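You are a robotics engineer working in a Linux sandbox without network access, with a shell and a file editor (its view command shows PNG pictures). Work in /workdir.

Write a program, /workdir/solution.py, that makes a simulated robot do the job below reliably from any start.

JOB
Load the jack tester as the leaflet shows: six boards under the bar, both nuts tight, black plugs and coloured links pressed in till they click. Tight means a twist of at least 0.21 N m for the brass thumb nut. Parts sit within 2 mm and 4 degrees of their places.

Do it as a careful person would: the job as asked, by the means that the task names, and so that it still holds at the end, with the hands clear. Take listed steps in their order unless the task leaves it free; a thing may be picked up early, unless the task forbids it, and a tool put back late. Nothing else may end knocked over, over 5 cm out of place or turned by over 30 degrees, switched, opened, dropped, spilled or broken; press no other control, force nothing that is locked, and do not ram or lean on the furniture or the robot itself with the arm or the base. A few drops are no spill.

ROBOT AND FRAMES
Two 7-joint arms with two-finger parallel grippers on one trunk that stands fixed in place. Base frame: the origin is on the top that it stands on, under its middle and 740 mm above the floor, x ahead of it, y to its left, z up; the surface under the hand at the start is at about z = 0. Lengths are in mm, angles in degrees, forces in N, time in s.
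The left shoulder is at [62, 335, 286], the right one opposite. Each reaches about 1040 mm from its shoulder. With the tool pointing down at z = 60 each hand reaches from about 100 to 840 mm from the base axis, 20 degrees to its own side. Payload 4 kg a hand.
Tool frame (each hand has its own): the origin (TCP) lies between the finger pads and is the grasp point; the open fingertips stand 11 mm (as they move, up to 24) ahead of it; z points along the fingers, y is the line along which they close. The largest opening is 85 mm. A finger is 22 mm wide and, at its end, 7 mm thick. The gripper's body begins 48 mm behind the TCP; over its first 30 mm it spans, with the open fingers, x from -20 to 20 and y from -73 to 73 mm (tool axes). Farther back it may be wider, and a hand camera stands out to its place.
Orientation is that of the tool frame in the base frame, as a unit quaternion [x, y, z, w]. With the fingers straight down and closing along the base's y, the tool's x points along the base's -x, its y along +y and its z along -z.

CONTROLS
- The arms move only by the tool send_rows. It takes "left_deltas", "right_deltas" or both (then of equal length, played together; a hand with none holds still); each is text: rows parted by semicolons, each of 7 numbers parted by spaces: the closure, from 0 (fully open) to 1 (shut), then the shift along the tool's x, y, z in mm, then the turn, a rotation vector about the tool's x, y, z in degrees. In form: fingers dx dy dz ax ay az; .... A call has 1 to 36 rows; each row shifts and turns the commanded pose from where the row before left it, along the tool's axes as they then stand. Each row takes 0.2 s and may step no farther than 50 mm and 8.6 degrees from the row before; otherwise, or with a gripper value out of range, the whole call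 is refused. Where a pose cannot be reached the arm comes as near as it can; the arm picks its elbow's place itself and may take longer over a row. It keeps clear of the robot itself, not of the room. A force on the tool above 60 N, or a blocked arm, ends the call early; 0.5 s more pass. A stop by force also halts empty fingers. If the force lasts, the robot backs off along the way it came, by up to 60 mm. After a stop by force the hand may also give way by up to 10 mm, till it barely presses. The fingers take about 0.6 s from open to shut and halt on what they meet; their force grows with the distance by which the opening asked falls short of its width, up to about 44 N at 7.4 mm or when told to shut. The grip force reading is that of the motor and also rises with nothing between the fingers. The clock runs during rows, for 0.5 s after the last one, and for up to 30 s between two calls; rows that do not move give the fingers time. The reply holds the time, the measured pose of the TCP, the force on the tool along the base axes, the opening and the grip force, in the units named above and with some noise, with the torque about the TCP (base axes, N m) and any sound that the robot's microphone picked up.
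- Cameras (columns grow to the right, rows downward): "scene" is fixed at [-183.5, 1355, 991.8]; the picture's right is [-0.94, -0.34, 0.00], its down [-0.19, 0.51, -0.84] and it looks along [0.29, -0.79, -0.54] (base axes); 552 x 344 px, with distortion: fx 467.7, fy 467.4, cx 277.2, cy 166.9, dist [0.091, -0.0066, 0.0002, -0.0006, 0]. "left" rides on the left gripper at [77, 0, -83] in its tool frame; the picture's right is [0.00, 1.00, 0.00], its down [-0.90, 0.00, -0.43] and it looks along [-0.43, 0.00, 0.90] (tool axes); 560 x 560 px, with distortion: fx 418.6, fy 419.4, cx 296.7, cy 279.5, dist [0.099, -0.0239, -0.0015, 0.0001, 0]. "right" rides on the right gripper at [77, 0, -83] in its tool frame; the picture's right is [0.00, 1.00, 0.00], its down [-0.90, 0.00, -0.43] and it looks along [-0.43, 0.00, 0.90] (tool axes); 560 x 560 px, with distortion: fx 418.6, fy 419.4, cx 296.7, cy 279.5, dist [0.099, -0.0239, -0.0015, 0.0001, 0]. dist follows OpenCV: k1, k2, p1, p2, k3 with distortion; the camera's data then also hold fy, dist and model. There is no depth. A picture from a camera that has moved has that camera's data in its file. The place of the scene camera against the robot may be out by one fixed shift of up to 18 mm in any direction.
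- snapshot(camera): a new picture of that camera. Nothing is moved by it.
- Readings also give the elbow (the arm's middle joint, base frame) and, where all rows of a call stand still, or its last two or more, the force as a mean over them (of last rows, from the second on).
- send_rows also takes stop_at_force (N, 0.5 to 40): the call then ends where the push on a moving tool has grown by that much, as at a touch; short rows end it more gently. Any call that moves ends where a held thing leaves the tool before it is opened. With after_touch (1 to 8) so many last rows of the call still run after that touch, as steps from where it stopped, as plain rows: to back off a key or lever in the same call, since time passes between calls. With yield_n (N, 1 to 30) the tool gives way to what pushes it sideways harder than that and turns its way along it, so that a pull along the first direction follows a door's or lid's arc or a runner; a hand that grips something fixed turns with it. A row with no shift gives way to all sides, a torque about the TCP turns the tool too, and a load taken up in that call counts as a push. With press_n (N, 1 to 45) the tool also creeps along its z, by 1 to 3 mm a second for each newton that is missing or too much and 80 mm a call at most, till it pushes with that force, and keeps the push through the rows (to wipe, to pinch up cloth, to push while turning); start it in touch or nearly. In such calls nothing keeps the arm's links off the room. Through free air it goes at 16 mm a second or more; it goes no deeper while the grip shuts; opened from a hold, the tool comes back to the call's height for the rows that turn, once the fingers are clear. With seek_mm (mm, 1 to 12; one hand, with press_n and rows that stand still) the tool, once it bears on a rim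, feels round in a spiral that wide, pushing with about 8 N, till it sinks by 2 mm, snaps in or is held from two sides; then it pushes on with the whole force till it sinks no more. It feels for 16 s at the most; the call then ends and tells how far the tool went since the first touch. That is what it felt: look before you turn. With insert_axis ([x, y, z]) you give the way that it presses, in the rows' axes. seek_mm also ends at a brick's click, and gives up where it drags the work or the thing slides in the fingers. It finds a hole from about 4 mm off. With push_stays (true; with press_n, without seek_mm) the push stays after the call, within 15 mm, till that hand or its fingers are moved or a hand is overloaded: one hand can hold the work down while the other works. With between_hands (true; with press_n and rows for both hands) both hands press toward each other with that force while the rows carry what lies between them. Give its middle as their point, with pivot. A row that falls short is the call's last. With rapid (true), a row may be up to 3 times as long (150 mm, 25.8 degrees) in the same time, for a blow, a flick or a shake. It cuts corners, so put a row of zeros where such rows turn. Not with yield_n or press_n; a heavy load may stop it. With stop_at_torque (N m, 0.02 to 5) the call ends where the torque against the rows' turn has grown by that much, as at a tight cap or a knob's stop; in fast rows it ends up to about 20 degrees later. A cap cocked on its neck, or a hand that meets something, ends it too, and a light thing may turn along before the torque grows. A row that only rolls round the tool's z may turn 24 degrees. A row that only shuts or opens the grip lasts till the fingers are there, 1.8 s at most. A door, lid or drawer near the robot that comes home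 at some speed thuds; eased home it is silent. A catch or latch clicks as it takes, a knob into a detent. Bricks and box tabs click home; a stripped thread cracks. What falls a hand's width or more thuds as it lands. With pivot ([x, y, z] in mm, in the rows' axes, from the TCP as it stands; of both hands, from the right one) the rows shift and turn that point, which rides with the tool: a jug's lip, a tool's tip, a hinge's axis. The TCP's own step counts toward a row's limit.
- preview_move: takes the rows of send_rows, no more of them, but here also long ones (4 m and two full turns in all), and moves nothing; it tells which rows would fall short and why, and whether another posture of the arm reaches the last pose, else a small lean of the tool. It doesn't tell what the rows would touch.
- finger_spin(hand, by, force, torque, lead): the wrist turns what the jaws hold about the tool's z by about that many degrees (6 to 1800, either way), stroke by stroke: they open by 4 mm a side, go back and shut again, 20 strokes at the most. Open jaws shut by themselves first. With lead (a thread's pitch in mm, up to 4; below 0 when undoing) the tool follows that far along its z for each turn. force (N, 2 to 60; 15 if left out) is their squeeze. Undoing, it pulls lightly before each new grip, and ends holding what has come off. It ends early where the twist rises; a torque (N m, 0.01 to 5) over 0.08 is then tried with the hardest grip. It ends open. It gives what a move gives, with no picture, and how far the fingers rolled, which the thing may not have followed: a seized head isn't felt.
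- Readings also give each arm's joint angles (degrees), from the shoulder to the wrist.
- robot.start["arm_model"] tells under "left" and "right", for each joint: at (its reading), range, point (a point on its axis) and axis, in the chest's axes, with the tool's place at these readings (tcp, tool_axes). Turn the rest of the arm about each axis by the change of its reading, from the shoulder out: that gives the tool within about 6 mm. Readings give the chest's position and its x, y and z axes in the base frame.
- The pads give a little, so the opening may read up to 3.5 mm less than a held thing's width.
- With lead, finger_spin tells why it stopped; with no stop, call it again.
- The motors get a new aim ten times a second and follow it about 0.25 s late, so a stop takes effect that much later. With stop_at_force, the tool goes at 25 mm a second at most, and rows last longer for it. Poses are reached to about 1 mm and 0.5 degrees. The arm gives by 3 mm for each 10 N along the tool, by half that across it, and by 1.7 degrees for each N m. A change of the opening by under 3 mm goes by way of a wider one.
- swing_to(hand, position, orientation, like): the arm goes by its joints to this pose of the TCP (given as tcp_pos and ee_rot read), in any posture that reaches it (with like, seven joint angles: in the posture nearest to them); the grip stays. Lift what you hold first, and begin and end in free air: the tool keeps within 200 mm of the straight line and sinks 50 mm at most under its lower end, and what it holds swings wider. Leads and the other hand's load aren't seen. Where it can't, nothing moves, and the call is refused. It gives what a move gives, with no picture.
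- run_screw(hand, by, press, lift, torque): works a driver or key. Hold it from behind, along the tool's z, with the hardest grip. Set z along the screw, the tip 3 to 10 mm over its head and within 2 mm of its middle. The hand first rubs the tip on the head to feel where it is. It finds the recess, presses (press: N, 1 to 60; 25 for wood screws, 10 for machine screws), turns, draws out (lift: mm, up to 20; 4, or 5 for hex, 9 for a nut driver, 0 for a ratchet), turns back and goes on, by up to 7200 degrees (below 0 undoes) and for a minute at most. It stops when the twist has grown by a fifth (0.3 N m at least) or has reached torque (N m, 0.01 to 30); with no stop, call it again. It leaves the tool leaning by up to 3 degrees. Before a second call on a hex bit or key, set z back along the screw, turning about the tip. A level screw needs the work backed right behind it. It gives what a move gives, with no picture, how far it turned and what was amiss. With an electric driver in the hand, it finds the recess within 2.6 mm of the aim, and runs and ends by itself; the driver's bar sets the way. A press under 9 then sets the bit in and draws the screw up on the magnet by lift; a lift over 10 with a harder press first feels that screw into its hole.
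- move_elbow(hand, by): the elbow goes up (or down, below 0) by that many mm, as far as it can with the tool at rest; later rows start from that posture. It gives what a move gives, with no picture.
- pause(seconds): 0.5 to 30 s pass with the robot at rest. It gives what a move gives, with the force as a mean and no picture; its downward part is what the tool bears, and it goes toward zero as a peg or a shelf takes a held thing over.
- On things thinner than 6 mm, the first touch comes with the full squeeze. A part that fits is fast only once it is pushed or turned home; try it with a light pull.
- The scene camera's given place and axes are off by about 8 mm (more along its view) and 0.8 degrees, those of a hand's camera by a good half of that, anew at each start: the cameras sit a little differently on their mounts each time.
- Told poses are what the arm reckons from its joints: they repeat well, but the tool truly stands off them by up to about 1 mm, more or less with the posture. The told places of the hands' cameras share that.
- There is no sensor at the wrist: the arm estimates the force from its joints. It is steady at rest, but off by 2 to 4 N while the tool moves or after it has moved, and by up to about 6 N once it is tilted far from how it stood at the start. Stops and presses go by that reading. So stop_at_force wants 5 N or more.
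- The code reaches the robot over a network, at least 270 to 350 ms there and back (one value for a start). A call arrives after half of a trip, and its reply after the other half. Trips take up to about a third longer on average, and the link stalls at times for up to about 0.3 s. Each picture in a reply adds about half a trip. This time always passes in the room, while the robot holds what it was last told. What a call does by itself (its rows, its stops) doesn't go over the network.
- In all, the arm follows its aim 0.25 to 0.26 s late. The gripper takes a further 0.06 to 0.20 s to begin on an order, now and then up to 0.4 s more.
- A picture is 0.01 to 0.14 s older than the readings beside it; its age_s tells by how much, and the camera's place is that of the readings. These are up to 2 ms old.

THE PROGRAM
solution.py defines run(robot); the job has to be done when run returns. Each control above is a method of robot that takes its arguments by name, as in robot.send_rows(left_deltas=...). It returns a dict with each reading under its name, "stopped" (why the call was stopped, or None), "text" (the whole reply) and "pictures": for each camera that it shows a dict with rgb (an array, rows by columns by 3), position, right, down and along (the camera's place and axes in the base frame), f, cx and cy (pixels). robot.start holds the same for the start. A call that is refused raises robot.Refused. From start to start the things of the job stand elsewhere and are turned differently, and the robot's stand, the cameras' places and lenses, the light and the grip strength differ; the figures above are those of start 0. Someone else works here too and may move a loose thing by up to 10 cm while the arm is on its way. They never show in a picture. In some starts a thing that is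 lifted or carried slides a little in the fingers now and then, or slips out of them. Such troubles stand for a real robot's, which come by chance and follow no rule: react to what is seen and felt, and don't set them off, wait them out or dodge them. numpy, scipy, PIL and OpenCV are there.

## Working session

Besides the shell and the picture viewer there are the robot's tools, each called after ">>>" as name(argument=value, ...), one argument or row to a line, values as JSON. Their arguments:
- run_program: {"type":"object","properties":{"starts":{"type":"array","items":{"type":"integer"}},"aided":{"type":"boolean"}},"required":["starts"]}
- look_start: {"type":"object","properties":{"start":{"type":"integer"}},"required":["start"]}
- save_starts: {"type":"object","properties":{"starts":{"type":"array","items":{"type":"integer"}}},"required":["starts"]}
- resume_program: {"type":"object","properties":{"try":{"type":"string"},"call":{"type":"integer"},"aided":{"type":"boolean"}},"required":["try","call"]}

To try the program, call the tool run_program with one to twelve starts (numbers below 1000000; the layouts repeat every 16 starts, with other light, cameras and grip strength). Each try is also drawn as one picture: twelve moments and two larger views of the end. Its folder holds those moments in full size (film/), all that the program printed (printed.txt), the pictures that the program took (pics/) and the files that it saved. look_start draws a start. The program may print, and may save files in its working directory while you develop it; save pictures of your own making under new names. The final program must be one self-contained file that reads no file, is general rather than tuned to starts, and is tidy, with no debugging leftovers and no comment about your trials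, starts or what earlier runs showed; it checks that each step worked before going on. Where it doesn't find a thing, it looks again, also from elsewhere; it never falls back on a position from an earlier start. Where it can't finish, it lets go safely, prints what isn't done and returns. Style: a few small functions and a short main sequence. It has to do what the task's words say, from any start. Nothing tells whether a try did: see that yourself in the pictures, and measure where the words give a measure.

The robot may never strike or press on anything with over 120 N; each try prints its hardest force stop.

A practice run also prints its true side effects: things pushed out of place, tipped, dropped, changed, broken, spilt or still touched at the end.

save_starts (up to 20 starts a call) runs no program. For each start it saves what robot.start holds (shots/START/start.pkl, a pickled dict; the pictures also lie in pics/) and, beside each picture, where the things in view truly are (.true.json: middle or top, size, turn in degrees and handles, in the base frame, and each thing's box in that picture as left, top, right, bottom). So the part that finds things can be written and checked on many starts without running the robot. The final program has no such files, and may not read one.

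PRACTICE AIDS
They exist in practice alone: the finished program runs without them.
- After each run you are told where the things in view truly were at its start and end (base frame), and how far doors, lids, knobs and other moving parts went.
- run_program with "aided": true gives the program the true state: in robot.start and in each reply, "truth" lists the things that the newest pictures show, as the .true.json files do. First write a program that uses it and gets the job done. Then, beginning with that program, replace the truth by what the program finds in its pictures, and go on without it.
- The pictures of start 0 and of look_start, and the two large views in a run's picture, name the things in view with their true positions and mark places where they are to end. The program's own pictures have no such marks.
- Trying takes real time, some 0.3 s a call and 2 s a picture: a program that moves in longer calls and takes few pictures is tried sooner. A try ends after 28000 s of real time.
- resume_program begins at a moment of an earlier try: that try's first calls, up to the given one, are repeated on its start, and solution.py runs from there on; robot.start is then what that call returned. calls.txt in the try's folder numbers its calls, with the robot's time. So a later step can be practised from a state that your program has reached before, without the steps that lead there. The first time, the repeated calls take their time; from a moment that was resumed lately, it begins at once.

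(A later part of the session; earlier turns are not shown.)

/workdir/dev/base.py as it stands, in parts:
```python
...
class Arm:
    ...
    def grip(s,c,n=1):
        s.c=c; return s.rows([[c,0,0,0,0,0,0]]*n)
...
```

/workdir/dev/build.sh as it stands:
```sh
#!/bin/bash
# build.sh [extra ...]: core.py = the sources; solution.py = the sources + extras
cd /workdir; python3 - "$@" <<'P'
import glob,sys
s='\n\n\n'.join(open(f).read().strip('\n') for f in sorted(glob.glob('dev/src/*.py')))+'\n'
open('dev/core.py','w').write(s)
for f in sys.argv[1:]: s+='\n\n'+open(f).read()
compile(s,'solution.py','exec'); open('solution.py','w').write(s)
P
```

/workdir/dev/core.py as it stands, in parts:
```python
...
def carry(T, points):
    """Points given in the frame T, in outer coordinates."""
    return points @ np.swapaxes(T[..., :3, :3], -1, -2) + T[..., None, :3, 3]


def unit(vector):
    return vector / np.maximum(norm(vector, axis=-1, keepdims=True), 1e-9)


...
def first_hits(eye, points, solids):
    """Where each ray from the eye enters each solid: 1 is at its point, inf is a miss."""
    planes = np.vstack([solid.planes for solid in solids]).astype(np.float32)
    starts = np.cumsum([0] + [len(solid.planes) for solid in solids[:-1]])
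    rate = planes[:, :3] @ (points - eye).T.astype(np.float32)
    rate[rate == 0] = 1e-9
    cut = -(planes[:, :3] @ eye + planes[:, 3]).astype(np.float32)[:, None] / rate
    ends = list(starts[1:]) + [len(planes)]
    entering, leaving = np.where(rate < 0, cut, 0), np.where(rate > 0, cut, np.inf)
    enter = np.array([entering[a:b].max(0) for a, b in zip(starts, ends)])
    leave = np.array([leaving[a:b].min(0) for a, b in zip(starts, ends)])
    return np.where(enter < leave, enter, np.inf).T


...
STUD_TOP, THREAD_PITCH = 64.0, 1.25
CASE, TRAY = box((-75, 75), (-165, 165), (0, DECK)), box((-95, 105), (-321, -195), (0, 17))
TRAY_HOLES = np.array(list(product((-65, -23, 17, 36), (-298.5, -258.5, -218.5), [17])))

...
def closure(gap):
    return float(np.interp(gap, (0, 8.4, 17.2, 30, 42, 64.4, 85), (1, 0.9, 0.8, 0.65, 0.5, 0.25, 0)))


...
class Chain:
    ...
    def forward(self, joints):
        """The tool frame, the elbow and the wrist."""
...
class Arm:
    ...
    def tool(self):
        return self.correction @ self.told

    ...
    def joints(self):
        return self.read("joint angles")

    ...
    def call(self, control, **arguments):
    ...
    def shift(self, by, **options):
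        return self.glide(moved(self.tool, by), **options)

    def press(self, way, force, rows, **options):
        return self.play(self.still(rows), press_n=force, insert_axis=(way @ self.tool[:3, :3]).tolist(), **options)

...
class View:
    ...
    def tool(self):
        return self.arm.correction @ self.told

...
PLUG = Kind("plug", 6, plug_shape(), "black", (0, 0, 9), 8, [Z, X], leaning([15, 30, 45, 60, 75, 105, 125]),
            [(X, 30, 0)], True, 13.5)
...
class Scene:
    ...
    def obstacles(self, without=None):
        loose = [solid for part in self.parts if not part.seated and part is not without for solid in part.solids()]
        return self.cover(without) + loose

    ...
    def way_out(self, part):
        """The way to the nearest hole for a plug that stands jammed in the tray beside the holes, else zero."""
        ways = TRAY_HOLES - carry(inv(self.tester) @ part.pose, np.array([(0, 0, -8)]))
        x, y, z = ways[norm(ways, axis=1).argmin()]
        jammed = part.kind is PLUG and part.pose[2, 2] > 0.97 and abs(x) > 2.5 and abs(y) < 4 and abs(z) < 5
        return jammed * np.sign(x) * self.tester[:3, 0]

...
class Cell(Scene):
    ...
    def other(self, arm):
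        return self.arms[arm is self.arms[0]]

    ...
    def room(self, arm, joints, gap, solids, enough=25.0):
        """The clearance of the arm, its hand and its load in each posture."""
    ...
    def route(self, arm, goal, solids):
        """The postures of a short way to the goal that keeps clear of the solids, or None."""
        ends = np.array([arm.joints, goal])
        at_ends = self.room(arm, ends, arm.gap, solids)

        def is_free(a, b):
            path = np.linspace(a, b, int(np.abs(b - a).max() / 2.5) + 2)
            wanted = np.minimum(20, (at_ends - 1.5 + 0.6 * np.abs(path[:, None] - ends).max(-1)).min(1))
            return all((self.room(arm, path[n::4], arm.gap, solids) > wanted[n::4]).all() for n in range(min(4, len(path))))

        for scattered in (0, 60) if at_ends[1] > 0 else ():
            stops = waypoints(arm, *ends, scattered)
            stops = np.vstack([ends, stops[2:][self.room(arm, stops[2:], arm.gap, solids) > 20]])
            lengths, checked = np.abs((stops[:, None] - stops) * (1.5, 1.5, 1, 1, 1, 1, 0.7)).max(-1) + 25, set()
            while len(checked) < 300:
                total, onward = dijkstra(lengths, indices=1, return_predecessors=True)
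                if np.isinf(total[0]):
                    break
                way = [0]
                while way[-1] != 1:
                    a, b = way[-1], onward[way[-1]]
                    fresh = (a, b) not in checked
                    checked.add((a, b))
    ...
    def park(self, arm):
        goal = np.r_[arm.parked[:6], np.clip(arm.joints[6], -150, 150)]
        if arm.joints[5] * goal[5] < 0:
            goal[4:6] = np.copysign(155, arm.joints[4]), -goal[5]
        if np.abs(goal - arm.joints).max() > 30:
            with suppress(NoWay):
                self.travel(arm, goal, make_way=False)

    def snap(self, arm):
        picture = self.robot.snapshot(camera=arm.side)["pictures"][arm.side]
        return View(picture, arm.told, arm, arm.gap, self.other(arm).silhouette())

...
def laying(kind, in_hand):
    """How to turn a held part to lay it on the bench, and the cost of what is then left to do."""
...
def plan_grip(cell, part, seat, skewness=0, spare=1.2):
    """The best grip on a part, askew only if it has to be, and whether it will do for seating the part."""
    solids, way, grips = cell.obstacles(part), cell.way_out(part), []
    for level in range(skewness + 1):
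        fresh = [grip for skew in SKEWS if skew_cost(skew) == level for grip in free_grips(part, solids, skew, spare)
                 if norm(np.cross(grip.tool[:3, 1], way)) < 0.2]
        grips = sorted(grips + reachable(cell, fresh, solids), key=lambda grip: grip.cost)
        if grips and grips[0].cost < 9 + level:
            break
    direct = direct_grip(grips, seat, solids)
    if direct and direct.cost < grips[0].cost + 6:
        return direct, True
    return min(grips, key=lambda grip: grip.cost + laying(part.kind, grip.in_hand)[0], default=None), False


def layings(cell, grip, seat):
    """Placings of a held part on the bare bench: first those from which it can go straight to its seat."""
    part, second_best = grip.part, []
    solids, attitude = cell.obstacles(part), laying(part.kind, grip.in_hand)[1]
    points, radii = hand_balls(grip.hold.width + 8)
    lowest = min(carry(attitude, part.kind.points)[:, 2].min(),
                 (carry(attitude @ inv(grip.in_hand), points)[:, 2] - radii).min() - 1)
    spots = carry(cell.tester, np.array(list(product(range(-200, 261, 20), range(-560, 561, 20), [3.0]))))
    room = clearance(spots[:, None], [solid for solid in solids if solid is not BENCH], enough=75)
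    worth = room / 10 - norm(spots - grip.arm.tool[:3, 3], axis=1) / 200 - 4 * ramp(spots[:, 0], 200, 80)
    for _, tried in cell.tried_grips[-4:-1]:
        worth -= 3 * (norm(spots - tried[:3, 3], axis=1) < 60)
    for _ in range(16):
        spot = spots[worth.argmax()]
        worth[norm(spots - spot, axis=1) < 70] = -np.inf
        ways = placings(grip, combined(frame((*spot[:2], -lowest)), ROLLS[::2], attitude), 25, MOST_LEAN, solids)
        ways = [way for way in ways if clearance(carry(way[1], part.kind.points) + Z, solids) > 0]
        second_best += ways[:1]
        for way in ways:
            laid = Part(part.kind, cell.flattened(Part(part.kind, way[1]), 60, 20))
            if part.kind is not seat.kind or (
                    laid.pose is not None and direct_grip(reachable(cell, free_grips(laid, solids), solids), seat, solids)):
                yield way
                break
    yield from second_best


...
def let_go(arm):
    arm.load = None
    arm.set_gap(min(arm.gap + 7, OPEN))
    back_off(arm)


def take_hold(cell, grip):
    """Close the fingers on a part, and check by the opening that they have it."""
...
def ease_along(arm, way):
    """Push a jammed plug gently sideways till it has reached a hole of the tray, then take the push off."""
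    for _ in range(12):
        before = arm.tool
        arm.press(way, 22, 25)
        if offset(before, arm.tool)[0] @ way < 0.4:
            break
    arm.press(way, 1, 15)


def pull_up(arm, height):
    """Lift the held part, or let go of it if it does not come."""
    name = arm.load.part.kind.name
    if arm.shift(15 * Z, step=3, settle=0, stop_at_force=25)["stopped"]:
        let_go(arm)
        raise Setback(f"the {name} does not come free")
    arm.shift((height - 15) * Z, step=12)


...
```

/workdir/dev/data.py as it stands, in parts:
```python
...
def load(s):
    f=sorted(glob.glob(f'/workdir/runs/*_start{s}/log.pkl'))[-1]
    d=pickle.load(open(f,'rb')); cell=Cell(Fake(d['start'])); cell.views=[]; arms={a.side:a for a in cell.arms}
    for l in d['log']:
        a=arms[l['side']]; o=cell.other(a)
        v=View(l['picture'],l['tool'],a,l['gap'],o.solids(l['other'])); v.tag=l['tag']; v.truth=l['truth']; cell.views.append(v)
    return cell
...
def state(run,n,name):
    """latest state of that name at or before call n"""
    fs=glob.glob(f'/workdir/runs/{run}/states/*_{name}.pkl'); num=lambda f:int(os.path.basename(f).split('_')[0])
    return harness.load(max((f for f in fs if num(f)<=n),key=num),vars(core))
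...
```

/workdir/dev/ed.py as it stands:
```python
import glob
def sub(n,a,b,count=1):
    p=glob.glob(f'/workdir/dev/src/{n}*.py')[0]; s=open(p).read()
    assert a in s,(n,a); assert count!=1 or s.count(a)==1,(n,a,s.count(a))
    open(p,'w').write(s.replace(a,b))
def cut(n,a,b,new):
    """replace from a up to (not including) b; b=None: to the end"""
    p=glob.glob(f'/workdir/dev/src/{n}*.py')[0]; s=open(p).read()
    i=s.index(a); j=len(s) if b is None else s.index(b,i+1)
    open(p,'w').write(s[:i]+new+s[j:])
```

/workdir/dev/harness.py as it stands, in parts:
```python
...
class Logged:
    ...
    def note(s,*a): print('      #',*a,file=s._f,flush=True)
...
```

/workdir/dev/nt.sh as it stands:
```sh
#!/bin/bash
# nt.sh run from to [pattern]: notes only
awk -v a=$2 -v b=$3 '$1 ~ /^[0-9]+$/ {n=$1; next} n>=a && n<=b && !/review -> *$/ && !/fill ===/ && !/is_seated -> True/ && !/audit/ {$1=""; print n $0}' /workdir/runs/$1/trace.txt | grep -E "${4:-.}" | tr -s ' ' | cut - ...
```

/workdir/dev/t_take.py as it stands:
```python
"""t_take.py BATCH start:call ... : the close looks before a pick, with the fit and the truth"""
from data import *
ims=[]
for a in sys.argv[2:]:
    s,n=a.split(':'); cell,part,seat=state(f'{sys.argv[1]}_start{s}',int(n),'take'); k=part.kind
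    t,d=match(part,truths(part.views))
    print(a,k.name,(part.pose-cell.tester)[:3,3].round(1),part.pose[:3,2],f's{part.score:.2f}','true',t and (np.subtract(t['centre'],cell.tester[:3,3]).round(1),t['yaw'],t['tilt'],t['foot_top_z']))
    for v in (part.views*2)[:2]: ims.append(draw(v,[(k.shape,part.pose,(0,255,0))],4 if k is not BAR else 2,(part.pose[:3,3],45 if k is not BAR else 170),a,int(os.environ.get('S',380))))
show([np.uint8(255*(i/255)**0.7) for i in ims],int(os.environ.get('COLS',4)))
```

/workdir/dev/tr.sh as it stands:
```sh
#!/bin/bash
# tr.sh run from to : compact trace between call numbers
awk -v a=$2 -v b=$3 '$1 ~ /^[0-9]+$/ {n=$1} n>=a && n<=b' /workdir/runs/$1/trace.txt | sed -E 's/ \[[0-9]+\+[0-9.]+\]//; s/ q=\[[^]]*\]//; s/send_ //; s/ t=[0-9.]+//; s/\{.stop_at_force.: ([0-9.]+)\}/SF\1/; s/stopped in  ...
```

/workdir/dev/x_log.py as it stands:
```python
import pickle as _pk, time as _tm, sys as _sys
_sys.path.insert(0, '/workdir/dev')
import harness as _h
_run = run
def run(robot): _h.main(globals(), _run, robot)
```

```bash
cd /workdir/dev; ./nt.sh 017_start43 575 800 'take plug\[-6'; n=$(./nt.sh 017_start43 575 800 'take plug\[-6' | head -1 | cut -d' ' -f1); ./tr.sh 017_start43 $((n+6)) $((n+20)) 200 | sed -E "s/,'insert_axis[^}]*//" | cut -c1-130; echo; n=$(./nt.sh 017_start62 0 800 'take plug\[5,' | head -1 | cut -d' ' -f1); ./tr.sh 017_start62 $n $((n+20)) 200 | sed -E "s/,'insert_axis[^}]*//" | grep -v "n=3" | cut -c1-130;  S=330 COLS=6 python3 t_take.py 017 43:504 43:559 43:$(./nt.sh 017_start43 575 800 'take plug\[-6' | head -1 | cut -d' ' -f1)
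```

```text
639 take plug[-63,-298,26]t7s0.80
645 r n=3  p=[244.4,11.9,85.6] F=[0.4,2.4,0.5] gap=22.4/0.1 
646 r n=3  p=[245.3,12.5,85.3] F=[0.3,0.9,1.0] gap=22.4/0.1 
647 r n=3  p=[245.3,12.6,85.4] F=[0.2,0.8,1.4] gap=22.4/0.2 
648 r n=12 SF8 p=[249.8,1.1,48.0] F=[-1.0,1.5,1.6] gap=22.4/0.1 
649 r n=1  p=[249.7,1.4,48.2] F=[0.3,1.6,1.0] gap=12.9/34.3 
650 r n=25 {'press_n': 22} p=[243.5,6.8,52.4] F=[21.9,8.8,5.0] gap=12.3/34.9 
651 r n=25 {'press_n': 22} p=[243.2,6.9,52.8] F=[22.0,8.1,7.6] gap=12.3/34.5 
652 r n=15 {'press_n': 1} p=[245.2,6.5,52.0] F=[1.2,8.4,9.1] gap=12.3/34.7 
653 r n=6 SF25 p=[244.4,3.5,63.6] F=[-0.6,4.8,0.9] gap=12.3/34.5 
654 r n=5  p=[244.4,2.1,102.5] F=[-1.0,2.0,0.8] gap=12.3/34.6 
655 swing l  p=[108.6,600.9,294.9] F=[-0.7,-2.2,-0.7] gap=85.1/0.1 
656 r n=4  p=[244.6,1.4,148.8] F=[-0.2,2.6,1.9] gap=12.3/35.2 
657 swing r  p=[294.2,275.7,120.5] F=[-0.5,1.4,1.6] gap=12.3/34.3 
658 snaps r
659 swing l  p=[358.5,428.2,172.0] F=[-1.0,-1.3,-2.2] gap=85.1/0.1 

20 snaps r
21 swing r  p=[497.4,81.2,308.4] F=[0.6,0.3,-1.2] gap=85.3/0.0 
22 snaps r
23 swing r  p=[206.3,114.2,308.1] F=[1.9,-0.5,-0.2] gap=85.3/0.1 
24 snaps r
25 swing l  p=[74.7,449.0,299.3] F=[2.3,-2.4,0.4] gap=85.3/0.1 
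26 snaps l
27 swing r  p=[403.0,263.0,293.6] F=[-0.5,-1.5,-0.2] gap=85.3/0.1 
28 snaps r
29 swing l  p=[365.3,621.5,310.2] F=[1.5,-0.6,-0.4] gap=85.3/0.0 
30 snaps l
31 swing l  p=[259.7,621.7,286.1] F=[2.7,0.5,-1.0] gap=85.3/0.0 
32 snaps l
33 swing l  p=[232.3,785.0,288.7] F=[1.6,1.7,-1.8] gap=85.3/0.0 
34 snaps l
35 l n=10  p=[407.9,774.4,298.2] F=[0.8,1.5,-1.0] gap=85.3/0.0 
36 snaps l
      # survey -> bar[140,0,21]t0s0.98 board[-143,406,0]t0s0.82 board[123,392,0]t0s0.84 board[149,240,0]t0s0.87 board[-20,255,6]t0
      # fill === board y=100
37 swing l  p=[438.9,727.0,122.0] F=[1.1,0.2,-1.2] gap=85.3/0.1 
38 snaps l
39 swing l  p=[460.8,666.5,106.7] F=[2.2,2.0,-0.8] gap=85.3/0.0 
40 snaps l
      # review -> 
      # take board[149,240,0]t0s0.83
      # take_hold left w11 gap21 cost0.8 tilt0 skew[0. 0.] at[464.4 742.3  35. ]
41 l n=1  p=[460.8,666.6,106.8] F=[1.8,2.1,-0.5] gap=21.2/0.1 
42 swing l  p=[464.5,742.3,105.4] F=[1.2,0.5,0.2] gap=21.2/0.1 
43 l n=5  p=[463.7,742.0,74.6] F=[2.2,0.7,-0.7] gap=21.2/0.0 
45 l n=11 SF8 p=[464.3,742.8,34.9] F=[2.1,0.4,0.0] gap=21.2/0.1 
46 l n=1  p=[464.4,742.9,35.4] F=[2.1,1.2,0.5] gap=11.3/42.6 
47 l n=6 SF25 p=[463.8,742.5,50.4] F=[1.9,-0.2,-0.6] gap=11.3/42.2 
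48 l n=5  p=[464.3,743.5,90.9] F=[0.7,0.1,-1.4] gap=11.3/42.5 
49 swing l  p=[297.2,594.9,144.8] F=[1.6,0.6,-1.1] gap=11.3/42.9 
50 l n=4  p=[297.0,595.0,100.5] F=[1.4,-0.5,-1.2] gap=11.3/42.8 
51 snaps l
52 swing r  p=[261.3,430.0,137.8] F=[1.8,-3.5,-0.4] gap=85.3/0.0 
53 snaps r
      # measure_load -> board lean0 nv2 s0.58 [-0.1  0.  -0.2 -0.1  0.1  0.8]
54 l n=4  p=[296.6,594.7,80.0] F=[1.3,0.2,-0.3] gap=11.3/43.1 
59 l n=10 SF6 p=[297.0,595.4,71.3] F=[0.5,-0.4,5.3] gap=11.3/42.6 
      # lower -> [ 0.1  0.3  0.1  0.1  0.1 -0.1]
      # set_in -> True [ 0.1  0.3  0.1  0.1  0.1 -0.1]
60 l n=1  p=[296.9,595.4,71.3] F=[1.1,0.2,0.0] gap=18.0/0.1 
61 l n=6  p=[296.8,595.3,140.1] F=[1.5,1.1,-0.8] gap=18.0/0.0 
62 l n=1  p=[296.7,595.2,139.7] F=[1.6,1.1,-1.1] gap=84.7/0.0 
63 snaps l
64 snaps r
      # is_seated -> True
      # fill === board y=60
65 swing l  p=[310.9,709.4,123.9] F=[0.8,0.3,-1.1] gap=84.7/0.0 
66 snaps l
67 swing l  p=[291.1,770.8,128.4] F=[1.8,0.3,0.7] gap=84.7/0.0 
68 snaps l
      # review -> 
      # take board[-20,255,6]t0s0.83
      # take_hold left w11 gap21 cost0.3 tilt0 skew[0. 0.] at[296.8 757.3  41.1]
69 l n=1  p=[291.1,770.7,128.4] F=[1.5,0.6,0.4] gap=20.3/0.0 
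71 l n=5  p=[295.8,757.5,81.7] F=[1.8,0.7,0.3] gap=20.3/0.0 
74 l n=12 SF8 p=[296.5,757.9,41.7] F=[1.9,0.9,0.0] gap=20.3/0.0 
75 l n=1  p=[296.6,758.0,41.8] F=[2.1,0.9,0.3] gap=11.3/42.9 
76 l n=6 SF25 p=[296.7,757.5,56.8] F=[1.8,0.4,-0.1] gap=11.3/43.0 
77 l n=5  p=[296.7,758.1,96.6] F=[2.8,0.1,0.3] gap=11.3/43.3 
78 swing r  p=[207.8,196.6,749.3] F=[-0.1,-2.4,-0.5] gap=85.3/0.1 
79 swing r  p=[552.8,-159.2,750.7] F=[1.4,-1.7,-0.6] gap=85.3/0.1 
80 swing r  p=[475.5,-597.5,647.8] F=[2.3,1.4,-0.5] gap=85.3/0.1 
81 swing r  p=[170.9,-734.9,495.9] F=[2.6,1.3,0.5] gap=85.3/0.1 
82 swing r  p=[16.0,-624.1,384.7] F=[1.1,0.2,0.6] gap=85.3/0.1 
83 r n=5  p=[-10.0,-632.3,318.9] F=[0.1,0.5,1.1] gap=85.3/0.0 
84 swing l  p=[296.6,554.3,169.9] F=[2.4,-0.1,-0.8] gap=11.3/41.9 
85 l n=5  p=[297.4,555.6,100.5] F=[1.3,0.1,-0.7] gap=11.3/42.4 
86 snaps l
87 r n=5  p=[19.7,-625.6,384.0] F=[1.6,0.9,-1.3] gap=85.3/0.0 
88 swing r  p=[597.8,-489.4,516.2] F=[1.3,-2.4,-0.8] gap=85.3/0.0 
89 swing r  p=[172.3,185.6,644.7] F=[0.3,-1.3,-0.1] gap=85.3/0.0 
90 swing r  p=[346.8,401.4,137.4] F=[1.2,-2.0,1.3] gap=85.3/0.1 
91 snaps r
      # measure_load -> board lean0 nv2 s0.45 [-0.1  0.1  0.2  0.  -0.2 -0.5]
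92 l n=4  p=[296.7,554.8,81.0] F=[1.8,0.1,-0.3] gap=11.3/42.6 
94 l n=10 SF6 p=[296.4,555.1,71.7] F=[0.9,-1.0,4.6] gap=11.3/43.5 
      # lower -> [-0.2  0.2  0.1  0.1 -0.  -0.2]
      # set_in -> True [-0.2  0.2  0.1  0.1 -0.  -0.2]
95 l n=1  p=[296.3,554.9,71.7] F=[1.2,-0.3,-0.5] gap=17.7/0.0 
96 l n=6  p=[296.4,554.9,139.4] F=[1.1,0.4,-0.1] gap=17.7/0.2 
97 l n=1  p=[296.3,554.8,139.1] F=[1.2,0.3,-0.2] gap=85.3/0.0 
98 snaps l
99 snaps r
      # is_seated -> True
      # fill === board y=20
100 swing l  p=[165.3,742.8,121.9] F=[1.3,0.5,-0.6] gap=85.3/0.2 
101 snaps l
102 swing l  p=[100.8,722.8,116.3] F=[2.0,0.5,-1.0] gap=85.3/0.0 
103 snaps l
      # review -> 
      # take board[-175,230,0]t0s0.88
      # take_hold left w11 gap21 cost0.6 tilt0 skew[0. 0.] at[133.1 721.4  35. ]
104 l n=1  p=[101.2,722.7,116.1] F=[1.7,0.7,-0.6] gap=20.9/0.1 
105 swing l  p=[133.5,721.2,105.2] F=[1.7,1.2,-0.8] gap=20.9/0.0 
106 l n=5  p=[132.5,721.4,75.4] F=[2.3,1.0,0.1] gap=20.9/0.1 
110 l n=11 SF8 p=[132.3,721.9,35.3] F=[1.3,0.7,-0.5] gap=20.9/0.1 
111 l n=1  p=[132.2,721.9,35.6] F=[1.2,0.5,-0.1] gap=10.7/42.6 
112 l n=6 SF25 p=[132.1,721.8,49.8] F=[1.0,0.0,-1.0] gap=10.7/42.6 
113 l n=5  p=[132.7,721.6,90.4] F=[1.8,-0.1,-1.2] gap=10.7/43.0 
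114 swing r  p=[556.6,-187.7,359.1] F=[0.0,-1.3,-0.5] gap=85.3/0.0 
115 swing r  p=[92.8,-511.1,392.8] F=[1.2,-0.1,-0.3] gap=85.3/0.1 
116 swing r  p=[108.9,-600.8,293.9] F=[1.9,0.6,1.4] gap=85.3/0.1 
117 swing l  p=[297.2,514.4,144.8] F=[2.3,1.7,-0.7] gap=10.7/42.6 
118 l n=4  p=[297.1,514.8,100.5] F=[1.2,0.6,-0.4] gap=10.7/42.6 
119 snaps l
120 swing r  p=[527.1,-244.3,254.8] F=[0.5,-2.6,-0.5] gap=85.3/0.1 
121 swing r  p=[384.6,294.8,182.3] F=[0.7,-3.8,0.5] gap=85.3/0.1 
122 snaps r
      # measure_load -> board lean0 nv2 s0.50 [-0.  -0.  -0.2 -0.   0.   0.3]
123 l n=4  p=[295.8,515.1,80.5] F=[2.2,0.3,-0.3] gap=10.7/42.9 
126 l n=10 SF6 p=[297.1,515.1,71.2] F=[0.6,0.0,4.7] gap=10.7/43.3 
      # lower -> [ 0.2  0.3 -0.   0.2  0.3 -0.2]
      # set_in -> True [ 0.2  0.3 -0.   0.2  0.3 -0.2]
127 l n=1  p=[297.0,515.1,71.2] F=[1.0,0.5,-0.9] gap=17.7/0.1 
128 l n=6  p=[296.4,514.2,138.9] F=[1.6,0.7,-0.4] gap=17.7/0.0 
129 l n=1  p=[296.8,514.4,138.6] F=[1.8,0.6,-0.3] gap=84.7/0.0 
130 snaps l
131 snaps r
      # is_seated -> True
      # fill === board y=-20
132 swing l  p=[161.9,640.0,116.2] F=[1.8,-0.1,-0.3] gap=84.7/0.0 
133 snaps l
134 swing l  p=[120.2,724.8,104.0] F=[1.5,-2.4,-0.3] gap=84.7/0.1 
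135 snaps l
      # review -> 
      # take board[-189,165,0]t0s0.82
      # take_hold left w11 gap21 cost0.8 tilt0 skew[0. 0.] at[133.8 662.7  35. ]
136 l n=1  p=[120.7,724.4,104.2] F=[1.9,-2.3,-0.5] gap=20.3/0.0 
137 swing l  p=[134.0,662.7,104.9] F=[1.1,0.4,-1.2] gap=20.3/0.1 
138 l n=5  p=[133.7,662.6,75.4] F=[1.1,0.7,-0.1] gap=20.3/0.0 
143 l n=12 SF8 p=[133.3,663.0,36.2] F=[1.9,0.3,-0.2] gap=20.3/0.0 
144 l n=1  p=[133.3,662.9,36.1] F=[1.9,0.2,-0.2] gap=11.3/42.7 
145 l n=6 SF25 p=[133.4,662.5,50.8] F=[1.3,1.7,-1.0] gap=11.3/42.7 
146 l n=5  p=[133.6,662.7,90.6] F=[1.7,1.0,-0.6] gap=11.3/42.1 
147 swing l  p=[297.4,474.2,145.3] F=[1.3,0.1,0.3] gap=11.3/43.1 
148 l n=4  p=[296.5,475.1,99.9] F=[2.0,1.1,-0.8] gap=11.3/43.2 
149 snaps l
150 swing r  p=[194.3,259.8,197.6] F=[0.8,-2.1,-1.0] gap=85.3/0.0 
151 snaps r
      # measure_load -> board lean0 nv2 s0.61 [ 0.4  0.   0.4 -0.  -0.8 -0.6]
152 l n=4  p=[295.7,475.7,81.2] F=[1.5,0.8,-1.0] gap=11.3/42.7 
157 l n=10 SF6 p=[296.5,475.7,72.0] F=[2.0,0.9,-0.2] gap=11.3/43.0 STOP9
      # lower -> [ 0.2  0.1  0.1 -0.   0.1 -0.2]
      # set_in -> True [ 0.2  0.1  0.1 -0.   0.1 -0.2]
158 l n=1  p=[296.6,475.8,71.9] F=[2.1,0.8,-0.6] gap=17.7/0.0 
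159 l n=6  p=[296.1,476.6,141.8] F=[1.8,0.7,-0.6] gap=17.7/0.0 
160 l n=1  p=[296.2,476.8,141.9] F=[1.8,0.6,-0.8] gap=85.3/0.1 
161 snaps l
162 snaps r
      # is_seated -> True
      # fill === board y=-60
163 swing l  p=[173.3,859.8,118.1] F=[2.1,1.0,-0.7] gap=85.3/0.1 
164 snaps l
165 swing l  p=[99.0,877.1,91.5] F=[1.6,1.6,-0.6] gap=85.3/0.0 
166 snaps l
      # review -> 
      # take board[-144,406,0]t0s0.86
      # take_hold left w11 gap21 cost0.9 tilt0 skew[0. 0.] at[163.7 902.1  35.1]
167 l n=1  p=[99.2,877.1,91.8] F=[1.3,1.4,-0.7] gap=20.9/0.0 
168 swing l  p=[163.9,902.0,105.5] F=[1.8,0.1,-1.2] gap=20.9/0.1 
169 l n=5  p=[163.0,902.0,75.2] F=[2.4,0.6,-1.4] gap=20.9/0.0 
174 l n=12 SF8 p=[163.1,902.8,35.3] F=[2.2,0.9,-0.5] gap=20.9/0.1 
175 l n=1  p=[162.7,903.3,35.7] F=[2.3,1.3,-0.3] gap=11.3/42.8 
176 l n=6 SF25 p=[163.0,902.8,50.7] F=[1.8,0.9,-1.3] gap=11.3/43.3 
177 l n=5  p=[163.2,902.6,90.7] F=[2.9,1.8,-1.1] gap=11.3/43.4 
178 swing r  p=[404.6,131.5,295.2] F=[-0.5,-1.6,-0.7] gap=85.3/0.0 
179 swing r  p=[492.8,-119.3,311.5] F=[1.4,-0.5,0.4] gap=85.3/0.0 
180 swing r  p=[404.6,-414.9,281.7] F=[1.5,-0.1,-0.9] gap=85.3/0.0 
181 swing r  p=[108.4,-601.1,294.1] F=[2.6,0.1,0.0] gap=85.3/0.0 
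182 swing l  p=[296.9,434.9,145.1] F=[1.4,0.3,0.1] gap=11.3/42.9 
183 l n=4  p=[296.5,434.4,100.7] F=[1.6,0.7,-0.8] gap=11.3/42.6 
184 snaps l
185 swing r  p=[524.7,-395.3,304.5] F=[1.1,-2.2,0.1] gap=85.3/0.1 
186 swing r  p=[412.9,214.7,283.6] F=[0.9,-1.2,-1.0] gap=85.3/0.1 
187 r n=5  p=[394.6,248.4,225.7] F=[2.2,-0.5,0.2] gap=85.3/0.1 
188 snaps r
      # measure_load -> board lean0 nv2 s0.53 [ 0.2  0.   0.1 -0.  -0.3  0.4]
189 l n=4  p=[297.1,435.1,80.2] F=[1.9,0.9,-0.1] gap=11.3/43.5 
194 l n=10 SF6 p=[297.4,435.7,71.5] F=[1.6,1.1,-0.2] gap=11.3/42.4 STOP10
      # lower -> [ 0.6  0.5 -0.   0.1 -0.2 -0.2]
      # set_in -> True [ 0.6  0.5 -0.   0.1 -0.2 -0.2]
195 l n=1  p=[297.4,435.6,71.5] F=[1.9,1.1,-0.6] gap=17.7/0.1 
196 l n=6  p=[297.4,435.3,141.4] F=[2.1,1.9,-0.5] gap=17.7/0.0 
197 l n=1  p=[297.5,435.4,141.5] F=[1.9,2.0,-0.4] gap=85.3/0.0 
198 snaps l
199 snaps r
      # is_seated -> True
      # fill === board y=-100
200 swing l  p=[414.8,859.3,118.9] F=[1.0,1.3,0.2] gap=85.3/0.1 
43:504 plug [ -55.1 -298.4   25. ] [ 0. -0.  1.] s0.83 true (array([ -55.1, -297.9,   25. ]), 80.0, 1, [3.0, 46.0])
43:559 plug [ -63.  -298.3   25.7] [-0.13  0.01  0.99] s0.80 true (array([ -63.1, -297.9,   25. ]), 80.0, 8, [3.0, 48.0])
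43:639 plug [ -63.  -297.6   25.9] [-0.11  0.03  0.99] s0.80 true (array([ -63.1, -297.9,   25. ]), 79.0, 8, [3.0, 47.0])
```

View /workdir/view/a.jpg

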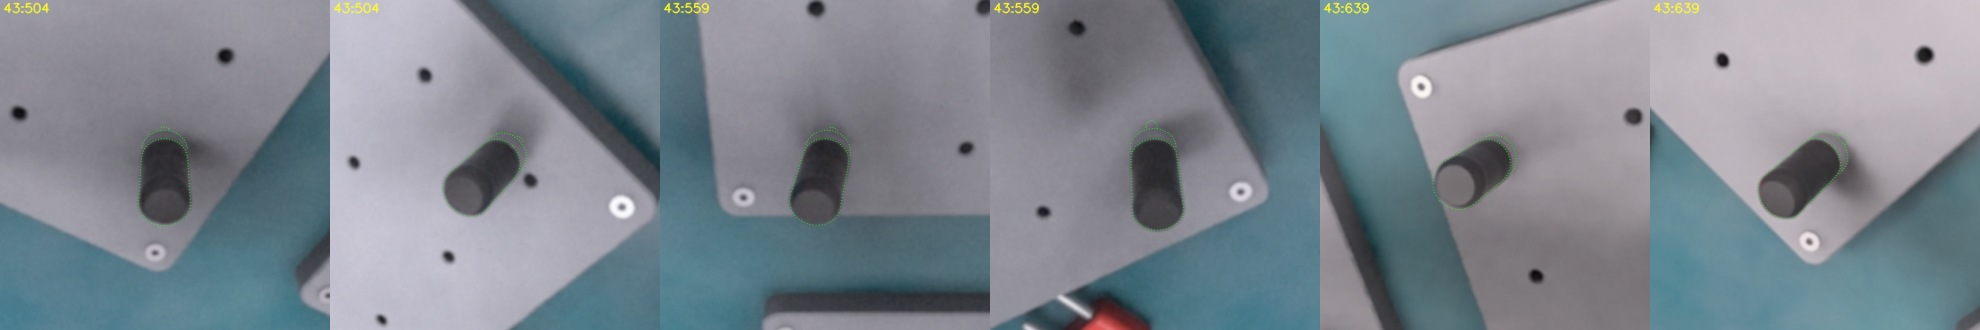

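```bash
cd /workdir/dev; python3 - <<'E'
from ed import *
sub(10,"    rate[rate == 0] = 1e-9\n","    rate[np.abs(rate) < 1e-9] = 1e-9\n")
cut(80,"    for _ in range(12):\n        before = arm.tool","    arm.press(way, 1, 15)",'''    reached = [-np.inf] * 3
    for _ in range(16):
        arm.press(way, 22, 25)
        reached.append(arm.tool[:3, 3] @ way)
        if reached[-1] - reached[-4] < 0.5:
            break
''')
sub(80,'''    if arm.shift(15 * Z, step=3, settle=0, stop_at_force=25)["stopped"]:''','''    if arm.shift(25 * Z, step=4, settle=0, stop_at_force=25)["stopped"]:''')
sub(80,"arm.shift((height - 15) * Z, step=12)","arm.shift((height - 25) * Z, step=12)")
sub(70,"                 if norm(np.cross(grip.tool[:3, 1], way)) < 0.2]","                 if not way.any() or min(abs(grip.tool[:3, 1] @ way), -grip.tool[2, 2]) > 0.98]")
sub(50,"ways = TRAY_HOLES - carry(inv(self.tester) @ part.pose, np.array([(0, 0, -8)]))","ways = TRAY_HOLES - carry(inv(self.tester) @ part.pose, np.array([(0, 0, -20)]))")
sub(20,"(-298.5, -258.5, -218.5), [17])","(-298.5, -258.5, -218.5), [5])")
sub(60,'''            lengths, checked = np.abs((stops[:, None] - stops) * (1.5, 1.5, 1, 1, 1, 1, 0.7)).max(-1) + 25, set()
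''','''            fall = np.maximum(0, arm.chain.forward(stops)[0][:, 2, 3] - 130) * bool(arm.load)
            lengths = np.abs((stops[:, None] - stops) * (1.5, 1.5, 1, 1, 1, 1, 0.7)).max(-1) + 25 + 0.4 * (fall[:, None] + fall)
            checked = set()
''')
sub(60,'''"""The postures of a short way to the goal that keeps clear of the solids, or None."""''','''"""The postures of a short way to the goal that keeps clear of the solids, low if there is a load; or None."""''')
sub(70,"enough=75)\n    worth = room / 10 - norm(spots - grip.arm.tool[:3, 3], axis=1) / 200","enough=60)\n    worth = room / 10 - norm(spots - grip.arm.tool[:3, 3], axis=1) / 120")
E
./build.sh dev/x_log.py; cat > t_b.py <<'E'
from data import *
cell,arm,seat=state('017_start39',617,'lay_down'); o=cell.other(arm)
solids=cell.obstacles(arm.load.part)
print(arm.joints,arm.tool[:3,1],arm.tool[:3,0],o.joints,'room',cell.room(arm,arm.joints[None],arm.gap,solids),[ (i,cell.room(arm,arm.joints[None],arm.gap,[s])) for i,s in enumerate(cell.leaflets)])
t=time.time()
for c,pose,j in islice(layings(cell,arm.load,seat),4):
    print(c,(pose-cell.tester)[:3,3],j,cell.room(arm,j[None],arm.gap,solids+o.solids(o.joints)),cell.route(arm,j,solids+o.solids(o.joints)))
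print(time.time()-t,laying(PLUG,arm.load.in_hand),arm.load.in_hand)
E
python3 t_b.py; grep -c REFUSED ../runs/017*/trace.txt | tr '\n' ' '; grep -h REFUSED ../runs/017*/trace.txt | cut -c1-150 | sed -E 's/[0-9.]+/N/g' | sort | uniq -c
```

```text
[31.5 42.9  0.  87.5  1.2 51.7 26.1] [ 0.85 -0.52 -0.  ] [ 0.52  0.85 -0.04] [-75.9  -2.9   4.  112.    0.1  71.2  74.2] room [25.] [(0, array([25.])), (1, array([25.]))]
1.2340354710122725 [ 159.89 -280.06    6.08] [  6.7   34.05   0.   109.84   0.    36.1   62.68] [25.] [[  6.7   29.08   0.   107.43   0.    43.48  62.68]
 [  6.7   34.05   0.   109.84   0.    36.1   62.68]]
1.2127971651237572 [160.08 199.94   6.08] [51.65 63.21  0.   44.37  0.   72.42 17.73] [25.] [[31.5  39.18  0.   85.02  1.11 57.9  26.25]
 [51.65 63.21  0.   44.37  0.   72.42 17.73]]
1.3238711140485444 [ 159.86 -360.06    6.08] [ -4.23  33.88   0.   110.23   0.    35.89  73.61] [25.] [[ -4.23  26.39   0.   106.09   0.    47.52  73.61]
 [ -4.23  33.88   0.   110.23   0.    35.89  73.61]]
1.5265084963562332 [-140.02  -59.95    6.08] [ 66.75  24.08   0.   132.99   0.    22.92  32.63] [25.] [[ 66.75   9.56   0.   124.93   0.    45.51  32.63]
 [ 66.75  24.08   0.   132.99   0.    22.92  32.63]]
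0.7250356674194336 (np.float64(1.560756975157349e-06), array([[ 0.12,  0.33, -0.94,  0.  ],
       [ 0.33,  0.88,  0.35,  0.  ],
       [ 0.94, -0.35,  0.  ,  0.  ],
       [ 0.  ,  0.  ,  0.  ,  1.  ]])) [[-0.    0.    1.   -5.75]
 [ 0.35  0.94 -0.   -0.  ]
 [-0.94  0.35 -0.   19.91]
 [ 0.    0.    0.    1.  ]]
../runs/017_start32/trace.txt:2 ../runs/017_start34/trace.txt:3 ../runs/017_start35/trace.txt:4 ../runs/017_start36/trace.txt:2 ../runs/017_start38/trace.txt:1 ../runs/017_start39/trace.txt:6 ../runs/017_start40/trace.txt:1 ../runs/017_start41/trace.txt:2 ../runs/017_start42/trace.txt:7 ../runs/017_start43/trace.txt:0 ../runs/017_start62/trace.txt:1      29 swing_to REFUSED it found no way there; nothing moved
```

```bash
cd /workdir/dev; cp ../keep/solution_017.py core.py; sed -i 's/seat),4)/seat),7)/; s/^print(time.*//; s/,cell.route(arm,j,solids+o.solids(o.joints))/,cell.route(arm,j,solids+o.solids(o.joints)) is not None/' t_b.py; python3 t_b.py; ./build.sh dev/x_log.py; grep -n -A3 "^617 " ../runs/017_start39/trace.txt | cut -c1-150
```

```text
[31.5 42.9  0.  87.5  1.2 51.7 26.1] [ 0.85 -0.52 -0.  ] [ 0.52  0.85 -0.04] [-75.9  -2.9   4.  112.    0.1  71.2  74.2] room [25.] [(0, array([25.])), (1, array([25.]))]
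753:617 [1681+1.4] send_ r n=5  t=1752.0 p=[500.5,-64.8,81.2] F=[1.0,-1.2,0.0] gap=12.8/40.9 q=[32,43,0,88,1,52,26] 
754-      # lay_down 
755-      # PRINT Trying again: there is no way to put the plug down.
756-      # lay_down 
```

```bash
cd /workdir/dev; python3 t_b.py | cut -c1-120; cat >> t_b.py <<'E'
g=arm.load; att=laying(PLUG,g.in_hand); print(att, -g.in_hand[2,:3], np.linalg.det(att[1]))
up=unit(-g.in_hand[2,:3]*(1,1,0)+1e-6*X); print(np.cross(up,-g.in_hand[2,:3]).tolist(), (att[1]@inv(g.in_hand)))
E
cp ../keep/solution_017.py core.py; python3 t_b.py;  ./build.sh dev/x_log.py
```

```text
[31.5 42.9  0.  87.5  1.2 51.7 26.1] [ 0.85 -0.52 -0.  ] [ 0.52  0.85 -0.04] [-75.9  -2.9   4.  112.    0.1  71.2  74.2]
1.2340354710122725 [ 159.89 -280.06    6.08] [  6.7   34.05   0.   109.84   0.    36.1   62.68] [25.] True
1.2127971651237572 [160.08 199.94   6.08] [51.65 63.21  0.   44.37  0.   72.42 17.73] [25.] True
1.3238711140485444 [ 159.86 -360.06    6.08] [ -4.23  33.88   0.   110.23   0.    35.89  73.61] [25.] True
1.5265084963562332 [-140.02  -59.95    6.08] [ 66.75  24.08   0.   132.99   0.    22.92  32.63] [25.] True
1.3036593671885393 [ 139.83 -440.05    6.08] [-15.73  33.59   0.   110.9    0.    35.51  55.11] [25.] True
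1.2713545067600511 [-139.97   80.05    6.08] [ 73.8   34.59   0.   108.63   0.    36.78  -4.42] [25.] True
1.1391300748487243 [ 159.89 -280.06    6.08] [  6.43  34.24   0.   109.42   0.    36.34  32.95] [25.] True
[31.5 42.9  0.  87.5  1.2 51.7 26.1] [ 0.85 -0.52 -0.  ] [ 0.52  0.85 -0.04] [-75.9  -2.9   4.  112.    0.1  71.2  74.2] room [25.] [(0, array([25.])), (1, array([25.]))]
(np.float64(1.560756975157349e-06), array([[ 0.12,  0.33, -0.94,  0.  ],
       [ 0.33,  0.88,  0.35,  0.  ],
       [ 0.94, -0.35,  0.  ,  0.  ],
       [ 0.  ,  0.  ,  0.  ,  1.  ]])) [ 0.94 -0.35  0.  ] 1.0000000000000004
[-8.074967796055206e-17, -2.145907246703378e-16, -3.5218681471160806e-07] [[-0.94  0.35  0.   -5.38]
 [ 0.35  0.94  0.    2.03]
 [-0.    0.   -1.   19.91]
 [ 0.    0.    0.    1.  ]]
```

```bash
cd /workdir/dev; python3 - <<'E'
from ed import *
sub(70,"    for _, tried in cell.tried_grips[-4:-1]:","    worth -= 9 * (np.abs(norm((spots - grip.arm.chain.shoulder)[:, :2], axis=1) - 500) > 230)\n    for _, tried in cell.tried_grips[-4:-1]:")
E
grep -h " finge " ../runs/017*/trace.txt | sed -E 's/.*q=\[[^]]*\] //; s/\((left|right) hand\)//; s/-?[0-9]+(\.[0-9])? (deg|stroke|mm)/N \2/g' | cut -c1-200 | sort | uniq -c; ls ../runs/017_start{42,32}/states/*do_step*; grep -h " finge " ../runs/017_start42/trace.txt | sed -E 's/ \[.*q=\[[^]]*\] / /' | cut -c1-160
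```

```text
      1 fingers rolled: 150.0 | strokes: 5 | stopped: the twist at the wrist rose to the torque asked for
      1 fingers rolled: 270.0 | strokes: 4 | stopped: the twist at the wrist rose to the torque asked for
      1 fingers rolled: 341.0 | strokes: 4 | stopped: the twist at the wrist rose to the torque asked for
      2 fingers rolled: 362.0 | strokes: 4 | stopped: the twist at the wrist rose to the torque asked for
      2 fingers rolled: 363.0 | strokes: 5 | stopped: the twist at the wrist rose to the torque asked for
      1 fingers rolled: 369.0 | strokes: 5 | stopped: the twist at the wrist rose to the torque asked for
      1 fingers rolled: 370.0 | strokes: 4 | stopped: the twist at the wrist rose to the torque asked for
      1 fingers rolled: 371.0 | strokes: 5 | stopped: the twist at the wrist rose to the torque asked for
      1 fingers rolled: 372.0 | strokes: 4 | stopped: the twist at the wrist rose to the torque asked for
      1 fingers rolled: 373.0 | strokes: 5 | stopped: the twist at the wrist rose to the torque asked for
      1 fingers rolled: 374.0 | strokes: 5 | stopped: the twist at the wrist rose to the torque asked for
      1 fingers rolled: 375.0 | strokes: 4 | stopped: the twist at the wrist rose to the torque asked for
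      1 fingers rolled: 378.0 | strokes: 5 | stopped: the twist at the wrist rose to the torque asked for
      1 fingers rolled: 380.0 | strokes: 4 | stopped: the twist at the wrist rose to the torque asked for
      1 fingers rolled: 380.0 | strokes: 5 | stopped: the twist at the wrist rose to the torque asked for
      1 fingers rolled: 396.0 | strokes: 5 | stopped: the twist at the wrist rose to the torque asked for
      1 fingers rolled: 398.0 | strokes: 6 | stopped: the twist at the wrist rose to the torque asked for
      1 fingers rolled: 403.0 | strokes: 5 | stopped: the twist at the wrist rose to the torque asked for
      1 fingers rolled: 481.0 | strokes: 6
      1 fingers rolled: 503.0 | strokes: 7 | stopped: the twist at the wrist rose to the torque asked for
      1 fingers rolled: 567.0 | strokes: 6 | stopped: the twist at the wrist rose to the torque asked for
      1 fingers rolled: 577.0 | strokes: 7
     15 fingers rolled: 600.0 | strokes: 4
     51 fingers rolled: 600.0 | strokes: 5
../runs/017_start32/states/261_do_step.pkl
../runs/017_start32/states/323_do_step.pkl
../runs/017_start32/states/34_do_step.pkl
../runs/017_start32/states/546_do_step.pkl
../runs/017_start32/states/852_do_step.pkl
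../runs/017_start42/states/235_do_step.pkl
../runs/017_start42/states/286_do_step.pkl
../runs/017_start42/states/35_do_step.pkl
../runs/017_start42/states/384_do_step.pkl
../runs/017_start42/states/682_do_step.pkl
313 fingers rolled: 600.0 | strokes: 4
319 fingers rolled: 600.0 | strokes: 5
324 fingers rolled: 600.0 | strokes: 5
326 fingers rolled: 481.0 | strokes: 6
328 fingers rolled: 270.0 | strokes: 4 | stopped: the twist at the wrist rose to the torque asked for
360 fingers rolled: 600.0 | strokes: 4
363 fingers rolled: 600.0 | strokes: 4
365 fingers rolled: 600.0 | strokes: 5
367 fingers rolled: 600.0 | strokes: 5
373 fingers rolled: 150.0 | strokes: 5 | stopped: the twist at the wrist rose to the torque asked for
```

```bash
cd /workdir/dev; cat > x_exp.py <<'E'
def run(robot):
    import harness
    cell, seats = harness.load('/workdir/runs/017_start42/states/384_do_step.pkl', globals(), robot)
    for seat in cell.steps[2]:
        nut = seat.part
        grip, direct = plan_grip(cell, nut, seat); arm = grip.arm
        def yaw():
            v = cell.snap(arm); t = min((t for t in v.truth if t['name'] == 'brass thumb nut'), key=lambda t: norm(t['centre'] - nut.middle)); return t['yaw'], t['centre'], t['foot_top_z']
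        take_hold(cell, grip); cell.park(cell.other(arm)); note('LOG before', yaw())
        for tq in (0.21, 0.25, 0.29, 0.34):
            r = arm.call("finger_spin", hand=arm.side, by=90, force=20, torque=tq, lead=THREAD_PITCH); arm.fingers = closure(arm.gap)
            note('LOG', tq, r['stopped'], r['fingers rolled'], yaw())
        let_go(arm)
E
./build.sh dev/x_exp.py dev/x_log.py
```

```text
(no output)
```

>>> resume_program(
  try="017_start42",
  call=384,
  aided=true,
)

```text
start 42: the program ran to its end; ended at 1374 s after 35 calls; force stops 0; side effects: none; picture: runs/018_start42/film.png
truly, at the start (base frame, mm): jack board middle [413.0, 405.0, 9.0], turned -52.0 degrees; jack board middle [228.0, 347.0, 9.0], turned -102.0 degrees; jack board middle [187.0, 23.0, 9.0], turned 130.0 degrees; jack board middle [68.0, 85.0, 9.0], turned -139.0 degrees; jack board middle [511.0, 234.0, 9.0], turned -81.0 degrees; jack board middle [168.0, 107.0, 9.0], turned -19.0 degrees; clamp bar middle [455.0, -5.0, 21.0], turned -90.0 degrees; brass thumb nut middle [434.0, -357.0, 8.0], turned 34.0 degrees; brass thumb nut middle [295.0, -238.0, 25.0], turned -82.0 degrees; black test plug middle [255.0, -348.0, 6.0], turned -179.0 degrees; black test plug middle [186.0, -80.0, 7.0], turned -75.0 degrees; black test plug middle [354.0, -363.0, 6.0], turned 95.0 degrees; black test plug middle [185.0, -138.0, 7.0], turned 98.0 degrees; black test plug middle [348.0, -186.0, 18.0], turned 137.0 degrees; black test plug middle [217.0, -282.0, 24.0], turned 175.0 degrees; red link plug middle [163.0, -291.0, 20.0], turned -48.0 degrees
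truly, at the end (base frame, mm): jack board middle [289.0, 15.0, 45.0], turned -90.0 degrees; jack board middle [289.0, -105.0, 45.0], turned -90.0 degrees; jack board middle [289.0, 55.0, 45.0], turned -90.0 degrees; jack board middle [289.0, -65.0, 45.0], turned -91.0 degrees; jack board middle [289.0, 95.0, 45.0], turned -90.0 degrees; jack board middle [289.0, -25.0, 45.0], turned -89.0 degrees; clamp bar middle [297.0, -4.0, 50.0], turned -90.0 degrees; brass thumb nut middle [297.0, -147.0, 62.0], turned 56.0 degrees; brass thumb nut middle [297.0, 137.0, 62.0], turned -74.0 degrees; black test plug middle [186.0, -80.0, 7.0], turned -75.0 degrees; black test plug middle [354.0, -363.0, 6.0], turned 95.0 degrees; black test plug middle [185.0, -138.0, 7.0], turned 98.0 degrees; black test plug middle [348.0, -186.0, 18.0], turned 137.0 degrees; black test plug middle [217.0, -282.0, 24.0], turned 175.0 degrees; yellow link plug middle [436.0, -236.0, 20.0], turned -19.0 degrees; blue link plug middle [124.0, -119.0, 20.0], turned -100.0 degrees
real 150 s, cpu 1 s
```

```bash
cd /workdir; grep -h LOG runs/018*/trace.txt | head -20
```

```text
      # LOG before (-73.0, [297.0, 137.0, 62.0], [54.0, 69.0])
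      # LOG 0.21 the twist at the wrist rose to the torque asked for 17.0 (-73.0, [297.0, 137.0, 62.0], [54.0, 69.0])
      # LOG 0.25 None 90.0 (-73.0, [297.0, 137.0, 62.0], [54.0, 69.0])
      # LOG 0.29 None 90.0 (-74.0, [297.0, 137.0, 62.0], [54.0, 69.0])
      # LOG 0.34 None 90.0 (-74.0, [297.0, 137.0, 62.0], [54.0, 69.0])
      # LOG before (57.0, [297.0, -147.0, 62.0], [54.0, 69.0])
      # LOG 0.21 the twist at the wrist rose to the torque asked for 2.0 (57.0, [297.0, -147.0, 62.0], [54.0, 69.0])
      # LOG 0.25 the twist at the wrist rose to the torque asked for 17.0 (57.0, [297.0, -147.0, 62.0], [54.0, 69.0])
      # LOG 0.29 None 90.0 (56.0, [297.0, -147.0, 62.0], [54.0, 69.0])
      # LOG 0.34 None 90.0 (56.0, [297.0, -147.0, 62.0], [54.0, 69.0])
```

```bash
cd /workdir/dev; sed -i 's/(0.21, 0.25, 0.29, 0.34)/(0.25, 0.29, 0.29, 0.34, 0.40, 0.48)/; s/by=90, force=20/by=200, force=40/' x_exp.py; sed -i "s/r\['fingers rolled'\], yaw())/r['fingers rolled'], yaw()[0], r.get('heard'))/" x_exp.py; ./build.sh dev/x_exp.py dev/x_log.py
```

```text
(no output)
```

>>> resume_program(
  try="017_start42",
  call=384,
  aided=true,
)

```text
start 42: the program ran to its end; ended at 1561 s after 46 calls; force stops 0; side effects: none; picture: runs/019_start42/film.png
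truly, at the start (base frame, mm): jack board middle [413.0, 405.0, 9.0], turned -52.0 degrees; jack board middle [228.0, 347.0, 9.0], turned -102.0 degrees; jack board middle [187.0, 23.0, 9.0], turned 130.0 degrees; jack board middle [68.0, 85.0, 9.0], turned -139.0 degrees; jack board middle [511.0, 234.0, 9.0], turned -81.0 degrees; jack board middle [168.0, 107.0, 9.0], turned -19.0 degrees; clamp bar middle [455.0, -5.0, 21.0], turned -90.0 degrees; brass thumb nut middle [434.0, -357.0, 8.0], turned 34.0 degrees; brass thumb nut middle [295.0, -238.0, 25.0], turned -82.0 degrees; black test plug middle [255.0, -348.0, 6.0], turned -179.0 degrees; black test plug middle [186.0, -80.0, 7.0], turned -75.0 degrees; black test plug middle [354.0, -363.0, 6.0], turned 95.0 degrees; black test plug middle [185.0, -138.0, 7.0], turned 98.0 degrees; black test plug middle [348.0, -186.0, 18.0], turned 137.0 degrees; black test plug middle [217.0, -282.0, 24.0], turned 175.0 degrees; red link plug middle [163.0, -291.0, 20.0], turned -48.0 degrees
truly, at the end (base frame, mm): jack board middle [289.0, 15.0, 45.0], turned -90.0 degrees; jack board middle [289.0, -105.0, 45.0], turned -90.0 degrees; jack board middle [289.0, 55.0, 45.0], turned -90.0 degrees; jack board middle [289.0, -65.0, 45.0], turned -91.0 degrees; jack board middle [289.0, 95.0, 45.0], turned -90.0 degrees; jack board middle [289.0, -25.0, 45.0], turned -89.0 degrees; clamp bar middle [297.0, -4.0, 50.0], turned -90.0 degrees; brass thumb nut middle [297.0, -147.0, 62.0], turned 53.0 degrees; brass thumb nut middle [297.0, 137.0, 62.0], turned -77.0 degrees; black test plug middle [255.0, -348.0, 6.0], turned -179.0 degrees; black test plug middle [186.0, -80.0, 7.0], turned -75.0 degrees; black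 test plug middle [354.0, -363.0, 6.0], turned 95.0 degrees; black test plug middle [185.0, -138.0, 7.0], turned 98.0 degrees; black test plug middle [348.0, -186.0, 18.0], turned 137.0 degrees; black test plug middle [217.0, -282.0, 24.0], turned 175.0 degrees; red link plug middle [163.0, -291.0, 20.0], turned -48.0 degrees
real 535 s, cpu 1 s
```

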